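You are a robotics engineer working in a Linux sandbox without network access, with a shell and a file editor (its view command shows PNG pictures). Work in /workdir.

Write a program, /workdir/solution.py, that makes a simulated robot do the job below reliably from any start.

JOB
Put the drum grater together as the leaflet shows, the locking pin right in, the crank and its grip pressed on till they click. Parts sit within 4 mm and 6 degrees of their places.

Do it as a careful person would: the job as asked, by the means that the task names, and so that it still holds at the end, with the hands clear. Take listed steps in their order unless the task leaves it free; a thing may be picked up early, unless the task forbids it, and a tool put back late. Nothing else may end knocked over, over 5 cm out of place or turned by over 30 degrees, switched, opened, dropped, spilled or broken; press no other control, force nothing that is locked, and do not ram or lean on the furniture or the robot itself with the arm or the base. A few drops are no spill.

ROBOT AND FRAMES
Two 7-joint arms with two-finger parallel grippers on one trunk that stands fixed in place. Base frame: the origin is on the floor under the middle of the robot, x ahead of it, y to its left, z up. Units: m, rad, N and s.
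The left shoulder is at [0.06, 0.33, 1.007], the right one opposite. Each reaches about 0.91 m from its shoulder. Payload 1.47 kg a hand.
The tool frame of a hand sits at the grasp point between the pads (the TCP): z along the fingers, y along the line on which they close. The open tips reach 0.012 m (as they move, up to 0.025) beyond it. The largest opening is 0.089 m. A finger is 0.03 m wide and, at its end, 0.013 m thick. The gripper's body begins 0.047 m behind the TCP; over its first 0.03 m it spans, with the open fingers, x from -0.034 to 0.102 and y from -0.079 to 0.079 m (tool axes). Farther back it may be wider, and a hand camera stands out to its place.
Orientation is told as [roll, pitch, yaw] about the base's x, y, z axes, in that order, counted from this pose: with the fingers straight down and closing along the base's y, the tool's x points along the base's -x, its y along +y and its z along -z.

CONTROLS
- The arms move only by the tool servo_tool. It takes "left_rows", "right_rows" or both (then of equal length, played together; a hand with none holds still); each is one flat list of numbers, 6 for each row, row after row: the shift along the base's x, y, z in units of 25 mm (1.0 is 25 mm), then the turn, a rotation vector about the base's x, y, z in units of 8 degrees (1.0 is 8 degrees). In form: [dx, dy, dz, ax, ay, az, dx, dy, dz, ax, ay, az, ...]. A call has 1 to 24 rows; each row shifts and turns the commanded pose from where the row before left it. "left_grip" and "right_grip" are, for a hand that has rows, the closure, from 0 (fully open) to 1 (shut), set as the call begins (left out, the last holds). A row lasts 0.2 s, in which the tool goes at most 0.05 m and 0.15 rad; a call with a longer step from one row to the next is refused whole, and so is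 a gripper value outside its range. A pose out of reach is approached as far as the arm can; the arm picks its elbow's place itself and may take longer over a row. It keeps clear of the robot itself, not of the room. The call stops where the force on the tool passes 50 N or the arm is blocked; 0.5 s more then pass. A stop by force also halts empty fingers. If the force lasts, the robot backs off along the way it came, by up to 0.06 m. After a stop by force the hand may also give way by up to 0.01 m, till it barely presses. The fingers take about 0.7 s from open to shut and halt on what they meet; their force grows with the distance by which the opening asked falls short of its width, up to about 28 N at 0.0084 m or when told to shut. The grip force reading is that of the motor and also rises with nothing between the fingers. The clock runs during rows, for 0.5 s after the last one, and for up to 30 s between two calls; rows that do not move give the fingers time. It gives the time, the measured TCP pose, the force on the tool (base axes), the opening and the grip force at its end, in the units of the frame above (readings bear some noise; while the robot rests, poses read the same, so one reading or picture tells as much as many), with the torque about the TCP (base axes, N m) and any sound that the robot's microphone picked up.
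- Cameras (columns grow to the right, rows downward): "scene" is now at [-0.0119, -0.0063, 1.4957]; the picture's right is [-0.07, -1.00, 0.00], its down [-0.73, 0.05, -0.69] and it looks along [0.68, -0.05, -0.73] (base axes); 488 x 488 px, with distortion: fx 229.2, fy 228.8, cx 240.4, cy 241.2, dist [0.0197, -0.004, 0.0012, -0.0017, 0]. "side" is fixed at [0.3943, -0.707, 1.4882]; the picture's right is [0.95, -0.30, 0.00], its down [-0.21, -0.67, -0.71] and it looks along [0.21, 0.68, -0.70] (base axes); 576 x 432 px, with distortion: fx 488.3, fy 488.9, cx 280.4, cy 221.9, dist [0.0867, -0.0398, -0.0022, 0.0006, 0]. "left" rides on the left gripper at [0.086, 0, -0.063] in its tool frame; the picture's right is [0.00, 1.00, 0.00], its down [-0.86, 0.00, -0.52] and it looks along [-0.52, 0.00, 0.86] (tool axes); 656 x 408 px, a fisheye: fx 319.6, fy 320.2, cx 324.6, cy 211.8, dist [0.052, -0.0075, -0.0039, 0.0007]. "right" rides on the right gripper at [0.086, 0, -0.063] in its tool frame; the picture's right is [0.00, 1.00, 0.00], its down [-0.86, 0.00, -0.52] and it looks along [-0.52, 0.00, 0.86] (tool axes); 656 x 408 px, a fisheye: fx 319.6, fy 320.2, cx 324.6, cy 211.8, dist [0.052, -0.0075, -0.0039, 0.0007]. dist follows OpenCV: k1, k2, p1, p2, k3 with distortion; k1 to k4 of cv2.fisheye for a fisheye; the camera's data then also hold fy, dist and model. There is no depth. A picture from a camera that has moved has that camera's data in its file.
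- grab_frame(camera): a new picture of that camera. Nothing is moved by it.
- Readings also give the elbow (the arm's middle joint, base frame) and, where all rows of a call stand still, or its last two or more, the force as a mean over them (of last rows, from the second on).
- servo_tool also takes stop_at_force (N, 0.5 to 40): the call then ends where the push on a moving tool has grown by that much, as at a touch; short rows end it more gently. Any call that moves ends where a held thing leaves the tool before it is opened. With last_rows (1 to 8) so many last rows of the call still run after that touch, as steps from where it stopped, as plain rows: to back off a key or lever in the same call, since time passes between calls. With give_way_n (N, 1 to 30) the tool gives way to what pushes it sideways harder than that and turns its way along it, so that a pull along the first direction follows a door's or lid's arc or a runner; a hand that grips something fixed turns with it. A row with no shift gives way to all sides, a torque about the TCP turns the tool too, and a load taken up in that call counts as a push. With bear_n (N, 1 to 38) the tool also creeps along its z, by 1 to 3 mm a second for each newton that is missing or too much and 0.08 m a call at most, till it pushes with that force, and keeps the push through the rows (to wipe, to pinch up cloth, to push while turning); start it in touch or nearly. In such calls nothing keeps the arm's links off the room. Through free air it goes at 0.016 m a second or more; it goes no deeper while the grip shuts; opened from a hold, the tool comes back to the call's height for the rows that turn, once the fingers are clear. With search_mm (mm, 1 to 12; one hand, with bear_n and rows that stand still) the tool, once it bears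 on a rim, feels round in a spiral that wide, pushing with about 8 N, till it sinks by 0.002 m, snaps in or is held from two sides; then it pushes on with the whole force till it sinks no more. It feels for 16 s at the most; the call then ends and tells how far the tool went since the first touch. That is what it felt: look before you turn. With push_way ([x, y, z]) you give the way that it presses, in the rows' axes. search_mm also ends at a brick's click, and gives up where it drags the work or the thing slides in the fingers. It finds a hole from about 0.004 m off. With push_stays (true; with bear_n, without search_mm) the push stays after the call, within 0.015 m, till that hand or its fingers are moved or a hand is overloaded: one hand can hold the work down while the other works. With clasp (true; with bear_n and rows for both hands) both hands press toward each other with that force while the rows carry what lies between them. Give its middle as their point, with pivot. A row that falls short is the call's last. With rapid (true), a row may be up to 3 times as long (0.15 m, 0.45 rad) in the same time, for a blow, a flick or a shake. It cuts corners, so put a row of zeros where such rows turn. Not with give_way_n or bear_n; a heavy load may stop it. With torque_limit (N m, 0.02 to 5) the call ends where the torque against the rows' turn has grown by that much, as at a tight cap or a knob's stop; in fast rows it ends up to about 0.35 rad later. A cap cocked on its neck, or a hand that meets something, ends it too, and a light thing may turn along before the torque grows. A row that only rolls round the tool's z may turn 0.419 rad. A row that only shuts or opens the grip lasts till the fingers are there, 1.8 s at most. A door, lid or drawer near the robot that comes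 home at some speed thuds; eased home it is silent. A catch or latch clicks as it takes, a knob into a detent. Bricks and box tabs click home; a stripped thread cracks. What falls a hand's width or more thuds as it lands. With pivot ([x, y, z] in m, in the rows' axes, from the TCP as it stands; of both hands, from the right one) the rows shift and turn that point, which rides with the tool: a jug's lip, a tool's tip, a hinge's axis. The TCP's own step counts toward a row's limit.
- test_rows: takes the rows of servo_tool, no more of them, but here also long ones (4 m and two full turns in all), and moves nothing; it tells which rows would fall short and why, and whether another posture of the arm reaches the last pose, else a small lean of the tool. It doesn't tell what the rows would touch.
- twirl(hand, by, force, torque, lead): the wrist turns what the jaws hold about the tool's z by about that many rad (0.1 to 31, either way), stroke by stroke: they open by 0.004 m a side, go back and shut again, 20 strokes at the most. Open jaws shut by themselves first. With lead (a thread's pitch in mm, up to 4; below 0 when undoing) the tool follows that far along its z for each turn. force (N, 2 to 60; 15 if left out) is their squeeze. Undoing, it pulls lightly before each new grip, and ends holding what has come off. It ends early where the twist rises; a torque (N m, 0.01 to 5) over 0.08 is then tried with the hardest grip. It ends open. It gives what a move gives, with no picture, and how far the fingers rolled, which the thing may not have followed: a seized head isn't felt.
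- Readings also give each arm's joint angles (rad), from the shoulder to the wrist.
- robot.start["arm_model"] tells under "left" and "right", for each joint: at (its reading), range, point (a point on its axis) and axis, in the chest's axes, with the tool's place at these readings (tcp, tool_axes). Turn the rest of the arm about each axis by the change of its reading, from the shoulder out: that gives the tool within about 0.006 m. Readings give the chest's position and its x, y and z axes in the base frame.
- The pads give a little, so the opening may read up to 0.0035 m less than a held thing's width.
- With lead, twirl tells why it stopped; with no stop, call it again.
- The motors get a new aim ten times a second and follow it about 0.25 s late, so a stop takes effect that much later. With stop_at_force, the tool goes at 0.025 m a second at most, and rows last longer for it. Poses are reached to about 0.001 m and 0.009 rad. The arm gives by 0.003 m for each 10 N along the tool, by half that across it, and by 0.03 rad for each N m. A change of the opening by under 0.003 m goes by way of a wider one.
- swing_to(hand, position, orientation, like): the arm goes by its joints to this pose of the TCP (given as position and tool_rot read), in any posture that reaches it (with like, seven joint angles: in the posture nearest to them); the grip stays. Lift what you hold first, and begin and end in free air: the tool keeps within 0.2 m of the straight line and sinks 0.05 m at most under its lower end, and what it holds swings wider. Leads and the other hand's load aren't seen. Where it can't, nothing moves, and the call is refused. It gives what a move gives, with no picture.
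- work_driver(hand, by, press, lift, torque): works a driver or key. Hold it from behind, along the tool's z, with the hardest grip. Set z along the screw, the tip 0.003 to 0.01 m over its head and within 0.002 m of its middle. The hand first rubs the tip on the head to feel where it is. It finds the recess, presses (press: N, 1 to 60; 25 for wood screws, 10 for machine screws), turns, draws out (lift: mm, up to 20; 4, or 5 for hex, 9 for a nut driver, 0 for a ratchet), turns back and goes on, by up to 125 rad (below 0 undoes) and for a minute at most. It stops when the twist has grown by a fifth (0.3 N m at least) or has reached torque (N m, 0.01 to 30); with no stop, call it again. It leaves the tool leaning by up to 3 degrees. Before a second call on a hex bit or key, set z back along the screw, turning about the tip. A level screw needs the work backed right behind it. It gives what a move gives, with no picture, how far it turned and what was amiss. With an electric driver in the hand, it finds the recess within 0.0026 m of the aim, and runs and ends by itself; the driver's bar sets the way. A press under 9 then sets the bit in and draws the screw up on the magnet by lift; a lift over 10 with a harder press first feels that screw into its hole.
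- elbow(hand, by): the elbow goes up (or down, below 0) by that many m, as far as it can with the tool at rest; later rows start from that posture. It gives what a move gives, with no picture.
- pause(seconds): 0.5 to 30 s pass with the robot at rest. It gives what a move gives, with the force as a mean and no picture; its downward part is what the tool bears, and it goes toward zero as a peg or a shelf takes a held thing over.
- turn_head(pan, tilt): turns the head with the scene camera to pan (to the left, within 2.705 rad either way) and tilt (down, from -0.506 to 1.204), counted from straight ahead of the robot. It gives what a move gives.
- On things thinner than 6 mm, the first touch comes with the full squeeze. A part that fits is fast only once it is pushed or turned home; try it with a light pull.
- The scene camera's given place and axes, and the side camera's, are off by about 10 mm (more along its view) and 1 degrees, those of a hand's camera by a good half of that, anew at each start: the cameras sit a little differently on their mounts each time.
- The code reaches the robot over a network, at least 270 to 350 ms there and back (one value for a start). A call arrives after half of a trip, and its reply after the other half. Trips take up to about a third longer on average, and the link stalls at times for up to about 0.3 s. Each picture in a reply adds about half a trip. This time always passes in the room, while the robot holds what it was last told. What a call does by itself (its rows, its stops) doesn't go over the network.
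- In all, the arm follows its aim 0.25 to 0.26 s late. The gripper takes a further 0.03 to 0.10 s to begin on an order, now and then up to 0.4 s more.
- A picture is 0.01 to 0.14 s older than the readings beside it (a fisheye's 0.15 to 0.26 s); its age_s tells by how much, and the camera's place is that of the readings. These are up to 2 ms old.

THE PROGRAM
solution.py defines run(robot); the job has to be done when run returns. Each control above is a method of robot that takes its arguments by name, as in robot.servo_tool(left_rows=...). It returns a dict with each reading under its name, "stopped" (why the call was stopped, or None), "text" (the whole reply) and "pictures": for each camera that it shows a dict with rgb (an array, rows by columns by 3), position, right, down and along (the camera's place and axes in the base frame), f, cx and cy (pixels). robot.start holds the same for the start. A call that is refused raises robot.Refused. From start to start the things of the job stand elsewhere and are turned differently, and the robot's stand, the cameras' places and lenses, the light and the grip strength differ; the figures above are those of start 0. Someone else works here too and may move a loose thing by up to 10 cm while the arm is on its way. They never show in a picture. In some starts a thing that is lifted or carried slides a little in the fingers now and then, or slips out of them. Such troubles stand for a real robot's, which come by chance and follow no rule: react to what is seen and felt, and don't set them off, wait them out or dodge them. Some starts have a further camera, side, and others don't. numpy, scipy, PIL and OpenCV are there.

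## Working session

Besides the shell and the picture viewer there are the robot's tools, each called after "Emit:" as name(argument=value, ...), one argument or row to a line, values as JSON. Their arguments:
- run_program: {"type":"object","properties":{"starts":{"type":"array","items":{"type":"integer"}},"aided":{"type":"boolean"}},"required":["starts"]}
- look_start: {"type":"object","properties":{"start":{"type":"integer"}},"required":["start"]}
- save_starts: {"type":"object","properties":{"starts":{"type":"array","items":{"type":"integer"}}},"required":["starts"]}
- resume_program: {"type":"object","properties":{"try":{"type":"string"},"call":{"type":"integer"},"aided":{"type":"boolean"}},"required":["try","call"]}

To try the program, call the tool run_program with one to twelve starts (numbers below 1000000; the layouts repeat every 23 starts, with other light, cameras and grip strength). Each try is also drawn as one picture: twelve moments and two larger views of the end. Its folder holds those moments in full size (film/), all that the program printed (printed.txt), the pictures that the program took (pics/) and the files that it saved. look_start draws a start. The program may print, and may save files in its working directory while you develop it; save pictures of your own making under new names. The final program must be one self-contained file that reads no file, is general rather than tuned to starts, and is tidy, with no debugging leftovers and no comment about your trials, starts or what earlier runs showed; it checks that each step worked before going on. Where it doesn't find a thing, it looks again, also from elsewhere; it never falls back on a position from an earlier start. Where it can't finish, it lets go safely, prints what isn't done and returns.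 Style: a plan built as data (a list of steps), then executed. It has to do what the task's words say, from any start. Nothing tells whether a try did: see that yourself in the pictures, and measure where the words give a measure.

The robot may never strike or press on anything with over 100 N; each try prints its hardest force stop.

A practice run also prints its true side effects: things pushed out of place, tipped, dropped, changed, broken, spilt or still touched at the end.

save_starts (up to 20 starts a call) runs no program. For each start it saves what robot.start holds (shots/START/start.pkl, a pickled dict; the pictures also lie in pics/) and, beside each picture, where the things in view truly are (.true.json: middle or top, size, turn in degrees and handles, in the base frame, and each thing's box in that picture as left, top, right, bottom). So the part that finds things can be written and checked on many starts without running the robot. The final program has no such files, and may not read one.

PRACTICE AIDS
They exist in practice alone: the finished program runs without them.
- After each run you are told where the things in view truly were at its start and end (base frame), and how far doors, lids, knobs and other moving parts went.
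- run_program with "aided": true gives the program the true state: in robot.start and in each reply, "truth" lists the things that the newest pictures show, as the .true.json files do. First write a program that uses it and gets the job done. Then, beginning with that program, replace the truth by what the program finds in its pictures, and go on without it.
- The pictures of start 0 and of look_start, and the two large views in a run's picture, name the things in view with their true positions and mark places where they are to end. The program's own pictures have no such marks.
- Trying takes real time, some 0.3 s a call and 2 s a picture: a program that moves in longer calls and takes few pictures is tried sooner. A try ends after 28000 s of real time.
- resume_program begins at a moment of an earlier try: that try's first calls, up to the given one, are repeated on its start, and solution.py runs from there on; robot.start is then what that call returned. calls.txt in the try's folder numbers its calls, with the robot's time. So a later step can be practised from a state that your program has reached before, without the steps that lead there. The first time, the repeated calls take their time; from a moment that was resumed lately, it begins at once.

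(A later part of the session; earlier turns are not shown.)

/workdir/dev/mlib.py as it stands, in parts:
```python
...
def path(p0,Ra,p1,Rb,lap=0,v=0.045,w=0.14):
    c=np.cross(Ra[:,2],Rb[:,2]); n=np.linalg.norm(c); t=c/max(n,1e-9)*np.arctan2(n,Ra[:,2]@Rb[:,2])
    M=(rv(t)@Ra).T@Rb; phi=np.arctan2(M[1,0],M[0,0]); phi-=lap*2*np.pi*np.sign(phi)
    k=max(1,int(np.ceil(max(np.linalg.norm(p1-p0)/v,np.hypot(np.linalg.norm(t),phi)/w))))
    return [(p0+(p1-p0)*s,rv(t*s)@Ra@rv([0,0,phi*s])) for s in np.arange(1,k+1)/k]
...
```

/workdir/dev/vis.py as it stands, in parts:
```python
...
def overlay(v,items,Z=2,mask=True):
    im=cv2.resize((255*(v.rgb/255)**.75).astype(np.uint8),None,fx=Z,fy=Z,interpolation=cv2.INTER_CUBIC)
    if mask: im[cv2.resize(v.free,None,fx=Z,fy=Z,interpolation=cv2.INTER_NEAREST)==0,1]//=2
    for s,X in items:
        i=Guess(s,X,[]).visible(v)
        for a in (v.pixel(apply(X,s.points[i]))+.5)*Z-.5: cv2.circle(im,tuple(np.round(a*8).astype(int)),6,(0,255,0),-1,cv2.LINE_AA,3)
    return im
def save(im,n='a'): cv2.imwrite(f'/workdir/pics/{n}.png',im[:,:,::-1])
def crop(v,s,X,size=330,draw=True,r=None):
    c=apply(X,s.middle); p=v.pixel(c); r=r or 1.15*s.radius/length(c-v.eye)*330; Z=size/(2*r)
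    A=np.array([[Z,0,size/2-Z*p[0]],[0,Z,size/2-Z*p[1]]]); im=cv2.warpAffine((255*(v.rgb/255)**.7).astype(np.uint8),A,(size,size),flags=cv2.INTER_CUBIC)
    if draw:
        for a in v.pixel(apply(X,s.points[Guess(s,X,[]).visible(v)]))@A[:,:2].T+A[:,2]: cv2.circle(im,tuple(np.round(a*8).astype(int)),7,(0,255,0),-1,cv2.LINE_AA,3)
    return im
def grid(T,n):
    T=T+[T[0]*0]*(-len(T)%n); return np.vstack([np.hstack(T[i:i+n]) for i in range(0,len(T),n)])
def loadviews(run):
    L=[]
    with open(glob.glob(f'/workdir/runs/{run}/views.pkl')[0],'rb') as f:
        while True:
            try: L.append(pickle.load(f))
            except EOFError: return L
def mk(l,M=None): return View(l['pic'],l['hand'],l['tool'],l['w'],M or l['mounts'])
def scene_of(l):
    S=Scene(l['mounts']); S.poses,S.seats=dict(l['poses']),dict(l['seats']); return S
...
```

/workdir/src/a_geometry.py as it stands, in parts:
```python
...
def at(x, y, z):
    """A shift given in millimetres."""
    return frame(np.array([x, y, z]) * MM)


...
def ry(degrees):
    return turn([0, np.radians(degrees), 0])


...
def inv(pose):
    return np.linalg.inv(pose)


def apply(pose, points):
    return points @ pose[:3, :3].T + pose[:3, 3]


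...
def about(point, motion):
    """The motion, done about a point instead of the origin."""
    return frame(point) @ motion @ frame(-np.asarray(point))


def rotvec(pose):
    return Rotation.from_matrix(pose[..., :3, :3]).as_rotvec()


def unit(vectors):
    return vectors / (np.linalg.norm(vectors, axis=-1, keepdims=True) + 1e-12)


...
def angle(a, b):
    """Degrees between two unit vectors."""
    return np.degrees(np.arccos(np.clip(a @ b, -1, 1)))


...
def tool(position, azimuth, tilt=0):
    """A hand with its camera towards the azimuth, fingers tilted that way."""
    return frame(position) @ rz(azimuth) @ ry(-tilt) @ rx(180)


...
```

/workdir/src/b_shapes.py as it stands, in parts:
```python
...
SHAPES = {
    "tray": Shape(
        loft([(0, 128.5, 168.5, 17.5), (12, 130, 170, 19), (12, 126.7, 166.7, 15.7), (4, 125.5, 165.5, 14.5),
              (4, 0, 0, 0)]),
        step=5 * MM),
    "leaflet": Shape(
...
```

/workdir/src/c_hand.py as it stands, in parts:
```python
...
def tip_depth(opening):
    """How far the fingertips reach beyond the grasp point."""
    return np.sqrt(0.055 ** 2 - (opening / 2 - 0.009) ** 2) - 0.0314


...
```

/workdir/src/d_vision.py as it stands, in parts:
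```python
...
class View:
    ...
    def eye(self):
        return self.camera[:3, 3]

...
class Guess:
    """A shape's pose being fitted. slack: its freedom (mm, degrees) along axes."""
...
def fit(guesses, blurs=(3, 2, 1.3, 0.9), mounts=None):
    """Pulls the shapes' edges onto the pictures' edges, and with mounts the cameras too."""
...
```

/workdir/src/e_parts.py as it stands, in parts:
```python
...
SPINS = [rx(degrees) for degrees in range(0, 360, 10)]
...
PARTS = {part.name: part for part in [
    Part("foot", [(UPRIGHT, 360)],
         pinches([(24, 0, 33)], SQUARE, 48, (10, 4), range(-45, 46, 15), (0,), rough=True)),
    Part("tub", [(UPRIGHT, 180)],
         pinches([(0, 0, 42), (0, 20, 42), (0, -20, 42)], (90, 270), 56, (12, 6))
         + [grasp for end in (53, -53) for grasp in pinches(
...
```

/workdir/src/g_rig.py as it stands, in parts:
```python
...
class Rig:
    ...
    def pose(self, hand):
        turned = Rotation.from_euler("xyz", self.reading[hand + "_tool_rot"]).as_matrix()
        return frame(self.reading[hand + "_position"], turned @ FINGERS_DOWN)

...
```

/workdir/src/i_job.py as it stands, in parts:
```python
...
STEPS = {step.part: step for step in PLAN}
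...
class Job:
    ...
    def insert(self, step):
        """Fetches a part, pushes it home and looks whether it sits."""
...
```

```bash
cd /workdir; cat dev/ed.py; cat dev/vis.py; cat dev/t15.py; cat > dev/t30.py <<'E'
import sys; sys.path.insert(0,'/workdir')
import glob
exec(''.join(open(f).read() for f in sorted(glob.glob('/workdir/src/[a-z]_*.py'))))
from scipy.spatial import ConvexHull
np.set_printoptions(precision=2,suppress=True)
rng=np.random.default_rng(0)
for n,p in PARTS.items():
    if n=='foot': continue
    T=p.shape.triangles; A=np.linalg.norm(np.cross(T[:,1]-T[:,0],T[:,2]-T[:,0]),axis=1)
    cg=(T.mean(1)*A[:,None]).sum(0)/A.sum()
    P=np.vstack([l.reshape(-1,3) for l in p.shape.lofts]); P=P[ConvexHull(P).vertices]-cg
    ends=[]
    for d in unit(rng.normal(size=(300,3))):
        h=(P@d).max(); s=0.05
        while s>1e-3:
            c=unit(d+s*rng.normal(size=(60,3))); hh=(c@P.T).max(1)
            if hh.min()<h: d,h=c[hh.argmin()],hh.min()
            else: s*=0.6
        ends.append((d,h))
    groups=[]
    for d,h in ends:
        for g in groups:
            if any(angle(t[:3,:3]@d,g[0])<(6 if p.twins is not SPINS else 8) for t in (p.twins if n!='crank' else [np.eye(4)])): g[2]+=1; break
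        else: groups.append([d,h,1])
    print(n,'cg',cg*1e3)
    for d,h,c in sorted(groups,key=lambda g:-g[2]):
        if c>2: print('   down',d,'h %.1f'%(h*1e3),'%d%%'%(c/3))
E
python dev/t30.py
```

```text
def sub(f,a,b):
    import glob
    f=glob.glob('/workdir/src/'+f+'_*.py')[0] if len(f)==1 else '/workdir/'+f
    s=open(f).read(); assert s.count(a)==1,(f,a,s.count(a)); open(f,'w').write(s.replace(a,b))
def between(f,a,b,new):
    import glob
    f=glob.glob('/workdir/src/'+f+'_*.py')[0] if len(f)==1 else '/workdir/'+f
    s=open(f).read(); assert s.count(a)==1,(f,a,s.count(a)); i=s.index(a); j=s.index(b,i+1) if b else len(s); open(f,'w').write(s[:i]+new+s[j:])
import sys,pickle,glob,time
for f in sorted(glob.glob('/workdir/src/[a-i]_*.py')): exec(compile(open(f).read(),f,'exec'))
np.set_printoptions(precision=1,suppress=True,linewidth=170)
def loadlog(s): return pickle.load(open(glob.glob(f'/workdir/runs/0[12][90]_start{s}/log.pkl')[0],'rb'))
def truths(L):
    T={t['name']:t for l in L for t in l['truth']}; X={}
    for name,t in T.items():
        n=name.split()[-1]; c=np.array(t['centre'])
        if n=='pin': X[n]=frame(c)@rz(t['yaw']+90)
        elif n=='drum': X[n]=frame(c)@rz(T['drum tray']['yaw'])
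        elif n=='grip': X[n]=frame(c)@rz(T['crank tray']['yaw'])
        elif n=='crank': X[n]=frame(c)@rz(t['yaw']-90)@rx(90)
        elif n=='tray': X[name]=frame([c[0],c[1],0.74])@rz(t['yaw'])
        elif n in SHAPES: X[n]=frame([c[0],c[1],t['foot_top_z'][0]])@rz(t['yaw'])
    return X
def getviews(L):
    M={h:np.eye(4) for h in HANDS}
    return M,[View(l['pic'],l['hand'],l['tool'],l['w'],M) for l in L]
def shp(n): return SHAPES[n.split()[-1]]
def overlay(v,items,Z=2,mask=True):
    im=cv2.resize((255*(v.rgb/255)**.75).astype(np.uint8),None,fx=Z,fy=Z,interpolation=cv2.INTER_CUBIC)
    if mask: im[cv2.resize(v.free,None,fx=Z,fy=Z,interpolation=cv2.INTER_NEAREST)==0,1]//=2
    for s,X in items:
        i=Guess(s,X,[]).visible(v)
        for a in (v.pixel(apply(X,s.points[i]))+.5)*Z-.5: cv2.circle(im,tuple(np.round(a*8).astype(int)),6,(0,255,0),-1,cv2.LINE_AA,3)
    return im
def save(im,n='a'): cv2.imwrite(f'/workdir/pics/{n}.png',im[:,:,::-1])
def crop(v,s,X,size=330,draw=True,r=None):
    c=apply(X,s.middle); p=v.pixel(c); r=r or 1.15*s.radius/length(c-v.eye)*330; Z=size/(2*r)
    A=np.array([[Z,0,size/2-Z*p[0]],[0,Z,size/2-Z*p[1]]]); im=cv2.warpAffine((255*(v.rgb/255)**.7).astype(np.uint8),A,(size,size),flags=cv2.INTER_CUBIC)
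    if draw:
        for a in v.pixel(apply(X,s.points[Guess(s,X,[]).visible(v)]))@A[:,:2].T+A[:,2]: cv2.circle(im,tuple(np.round(a*8).astype(int)),7,(0,255,0),-1,cv2.LINE_AA,3)
    return im
def grid(T,n):
    T=T+[T[0]*0]*(-len(T)%n); return np.vstack([np.hstack(T[i:i+n]) for i in range(0,len(T),n)])
def loadviews(run):
    L=[]
    with open(glob.glob(f'/workdir/runs/{run}/views.pkl')[0],'rb') as f:
        while True:
            try: L.append(pickle.load(f))
            except EOFError: return L
def mk(l,M=None): return View(l['pic'],l['hand'],l['tool'],l['w'],M or l['mounts'])
def scene_of(l):
    S=Scene(l['mounts']); S.poses,S.seats=dict(l['poses']),dict(l['seats']); return S
def shot(l,Z=1,draw=True):
    v=mk(l); S=scene_of(l); items=[(shape_of(n),S.pose(n)) for n in {*S.poses,*S.seats} if n not in [a for a,_ in l['loads'].values()] and n in PARTS]
    items+=[(SHAPES[n],v.tool@h) for hand,(n,h) in l['loads'].items() if hand==v.hand]
    im=overlay(v,items if draw else [],Z,False); cv2.putText(im,f"{l['n']} {l['tag']}",(5,15),0,.5,(255,255,0),1); return im
from vis import *
def show(m):
    P=S.poses[m.part]@m.grasp.pose; Q=m.target@m.grasp.pose
    f=lambda T:f'{np.degrees(np.arccos(-T[2,2])):.0f}/{wrist(m.hand,T)[1]:.0f}/{length(wrist(m.hand,T)[0]-SHOULDER[m.hand])*1e3:.0f}'
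    return f"{m.part[:3]}{'' if m.final else '*'} {m.hand[0]} c{m.cost:.1f} {f(P)}>{f(Q)}"+(' ROUGH' if m.grasp.rough else '')
for s in map(int,sys.argv[1:]):
    poses,fp,cr,M=pickle.load(open(f'/tmp/scene{s}.pkl','rb')); S=Scene(M); S.poses,S.footprints,S.cradles=poses,fp,cr; PL=Planner(S); out=[]; t=time.time()
    try:
        for k in range(8):
            m,path=PL.foot_move(FITTINGS)
            if m is None: break
            m=PL.unblocking(m); out.append(show(m)+(f' [{m.target[:2,3]} {heading(m.target):.0f} {len(path)} {"pinch" if m.grasp.width else ""}]' if m.final else '')); S.poses[m.part]=m.target
        for st in FITTINGS:
            for k in range(6):
                m=PL.next_move(st)
                if not m.final or m.cost>4: out.append(show(m))
                S.poses[m.part]=m.target
                if m.final: S.seats[st.part]=st.home; break
    except Setback as e: out.append('FAIL '+str(e))
    print(s%23,f'{time.time()-t:.0f}s',' | '.join(out),flush=True)
tub cg [ 0.   -0.   22.12]
   down [ 1.    0.   -0.04] h 27.2 41%
   down [ 0. -0. -1.] h 22.1 24%
   down [-0. -0.  1.] h 27.9 23%
   down [-0.    1.   -0.04] h 53.4 11%
column cg [-0.    0.   47.93]
   down [ 1. -0.  0.] h 15.0 45%
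   down [ 0.  1. -0.] h 15.0 45%
   down [-0.  0. -1.] h 47.9 4%
   down [-0.  0.  1.] h 48.1 2%
housing cg [ 0.82  0.   66.58]
   down [-0.   1.   0.1] h 29.6 18%
   down [ 0.  -1.  -0.1] h 29.6 16%
   down [-0.  -1.   0.1] h 29.5 15%
   down [-0.   1.  -0.1] h 29.6 14%
   down [ 1. -0.  0.] h 43.2 13%
   down [-1. -0.  0.] h 44.8 10%
   down [0. 0. 1.] h 53.4 3%
   down [-0.  0. -1.] h 66.6 3%
   down [ 0.77 -0.    0.64] h 50.3 3%
   down [-0.73  0.    0.68] h 53.0 2%
pin cg [-8.81  0.   -0.  ]
   down [ 0.    0.63 -0.77] h 7.8 98%
   down [-1.  0.  0.] h 32.2 1%
drum cg [-11.48   0.     0.  ]
   down [-0.    0.29 -0.96] h 23.3 96%
   down [-1. -0. -0.] h 56.0 3%
crank cg [-5.67 -0.    1.74]
   down [-0. -1.  0.] h 11.7 36%
   down [-0.  1. -0.] h 11.7 32%
   down [-0.98  0.   -0.19] h 13.4 23%
   down [0.95 0.03 0.3 ] h 18.5 4%
   down [ 0.95 -0.09  0.29] h 18.5 1%
grip cg [-0.69 -0.    0.  ]
   down [-0.    0.47 -0.88] h 11.6 87%
   down [-1. -0. -0.] h 18.3 8%
   down [ 1.  0. -0.] h 19.7 4%
hopper cg [ 0.    0.   20.75]
   down [-0.  0.  1.] h 13.3 36%
   down [ 0.   -1.   -0.08] h 28.1 28%
   down [ 0. -0. -1.] h 20.8 19%
   down [-0.87 -0.   -0.5 ] h 33.5 15%
pusher cg [-0.   -0.   35.69]
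   down [-1. -0. -0.] h 17.2 94%
   down [-0.  0. -1.] h 35.7 5%
```

```bash
cd /workdir/dev; cat > t31.py <<'E'
from vis import *
T=[]
for run in ('029_start61','029_start62','029_start64'):
    L=loadviews(run)
    for l in L[-4:]:
        v=mk(l); S=scene_of(l); X=S.poses['foot']@STEPS['pin'].home
        T.append(crop(v,SHAPES['pin'],X@at(-8,0,0),330,False,r=38))
save(grid(T,4))
E
python t31.py
```

```text
(no output)
```

View /workdir/pics/a.png

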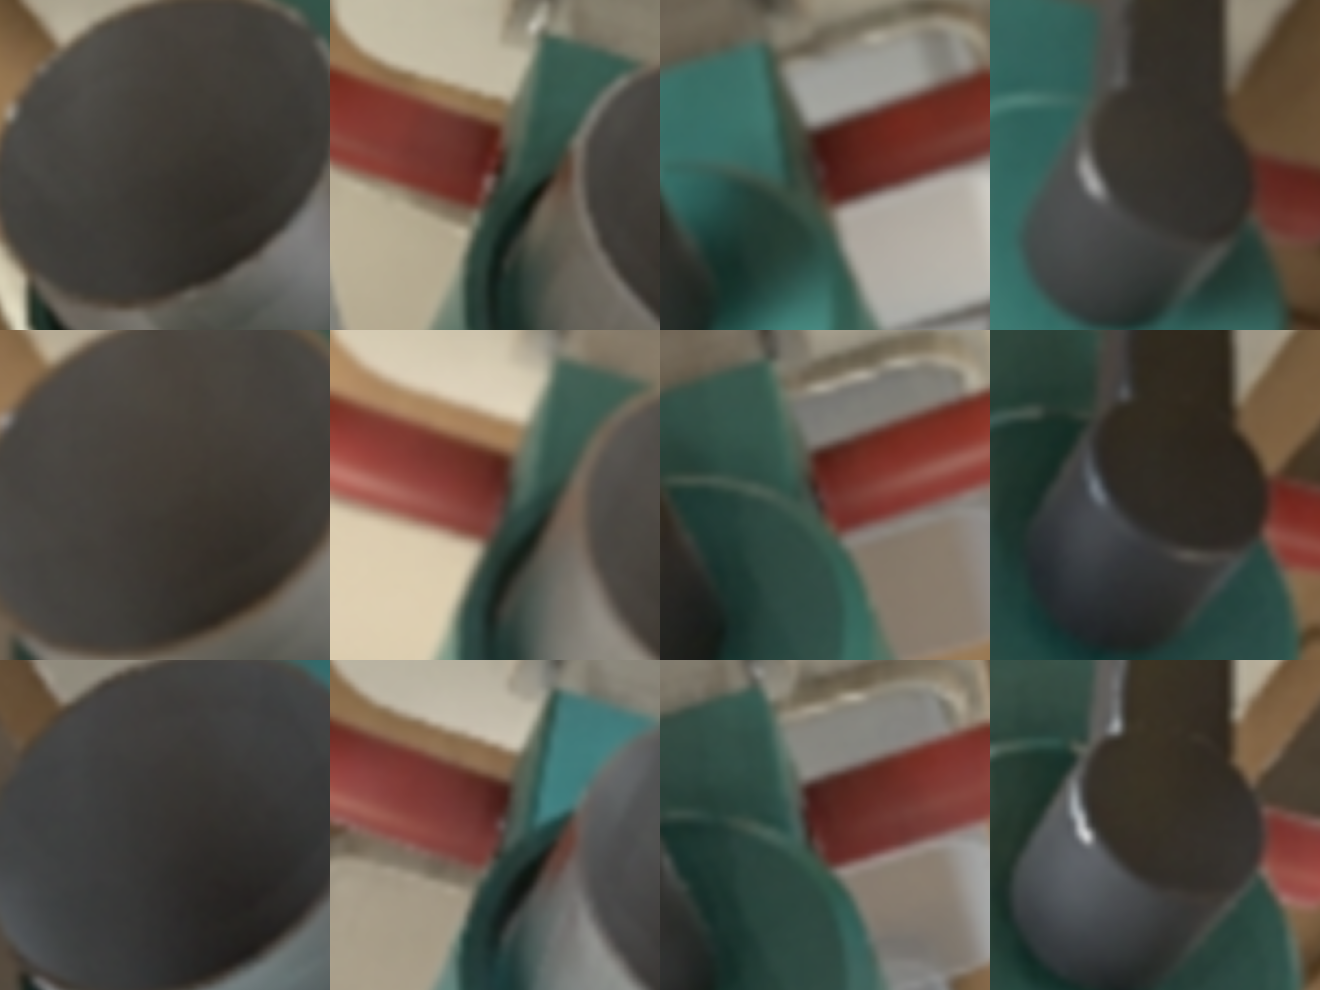

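```bash
cd /workdir/dev; cat > t32.py <<'E'
from vis import *
T=[]
for run in ('029_start65','029_start63','029_start61','029_start62','029_start64'):
    L=loadviews(run)
    for l in L:
        if l['tag'].startswith('line_up') and 'drum' in l['tag']:
            v=mk(l); n,hold=l['loads'][v.hand]; pads=np.array([0,0,tip_depth(v.opening)-0.012]); t=[t for t in l['truth'] if t['name']=='grater drum'][0]
            print(run,'tilt',t['tilt'])
            for p in (-6,-3,0,3,6):
                g=Guess(SHAPES[n],v.tool@about(pads,ry(p))@hold,[v],(1.5,.5,.6,.7,1.5,1),v.tool[:3,:3],pivot=apply(inv(hold),pads)); fit([g],(6,4,3,2,1.3,1))
                print('  ',p,'%.2f %.0f'%(g.score,g.seen),np.degrees(rotvec(inv(v.tool)@g.pose@inv(hold))),(apply(g.pose,SHAPES[n].middle)-t['centre'])*1e3)
                if p==0: T.append(overlay(v,[(SHAPES[n],g.pose)],1))
            break
save(grid(T[:4],2))
E
python t32.py
```

```text
029_start65 tilt 92
   -6 0.46 98 [ 0.  -1.4 -0.2] [-0.8  0.8  4.2]
   -3 0.55 98 [-0.  -0.5 -0.3] [-0.6  0.7  3.3]
   0 0.57 100 [ 0.   0.3 -0.2] [-0.5  0.6  2.4]
   3 0.56 101 [ 0.   2.3 -0.3] [-0.3  0.3  0.7]
   6 0.42 102 [ 0.   6.6 -1.3] [ 2.6  1.4 -4.4]
029_start63 tilt 93
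   -6 0.39 108 [ 0.  -1.7 -0.6] [0.9 2.  5.6]
   -3 0.60 109 [0.  1.2 0.3] [-0.1  1.7  2.3]
   0 0.66 109 [-0.   2.   0.3] [-0.1  1.7  1.6]
   3 0.69 110 [-0.   3.8  0.5] [-0.2  1.7  0.2]
   6 0.67 111 [-0.   4.6  0.8] [-0.5  1.7 -0.9]
029_start61 tilt 90
   -6 0.59 101 [-0.  -2.6  0.8] [-0.1 -0.1  2.9]
   -3 0.69 103 [-0.  -0.5  0.5] [ 0.5 -0.5  0.9]
   0 0.72 104 [-0.   0.4  0.4] [ 0.5 -0.3 -0.1]
   3 0.71 105 [-0.   1.5  0.5] [ 0.4 -0.  -1.3]
   6 0.64 105 [-0.   2.5  0.6] [ 0.2  0.2 -2.6]
029_start62 tilt 90
   -6 0.52 90 [ 0.  -1.  -0.1] [0.6 0.1 1.7]
   -3 0.61 91 [ 0.  -0.2 -0.1] [0.7 0.2 0.7]
   0 0.60 92 [ 0.   0.4 -0.1] [ 0.6  0.3 -0. ]
   3 0.59 92 [ 0.   1.4 -0.1] [ 0.7  0.5 -1.1]
   6 0.55 94 [ 0.   2.3 -0.2] [ 0.7  0.8 -2.1]
029_start64 tilt 90
   -6 0.53 88 [ 0.  -0.9 -0. ] [-0.   0.3  2. ]
   -3 0.62 87 [-0.  -0.1  0. ] [-0.1  0.4  1. ]
   0 0.62 90 [0.  0.7 0.1] [-0.1  0.4  0. ]
   3 0.61 90 [-0.   1.8  0.1] [-0.1  0.9 -1.2]
   6 0.56 90 [-0.   2.6  0.1] [-0.2  0.9 -2.2]
```

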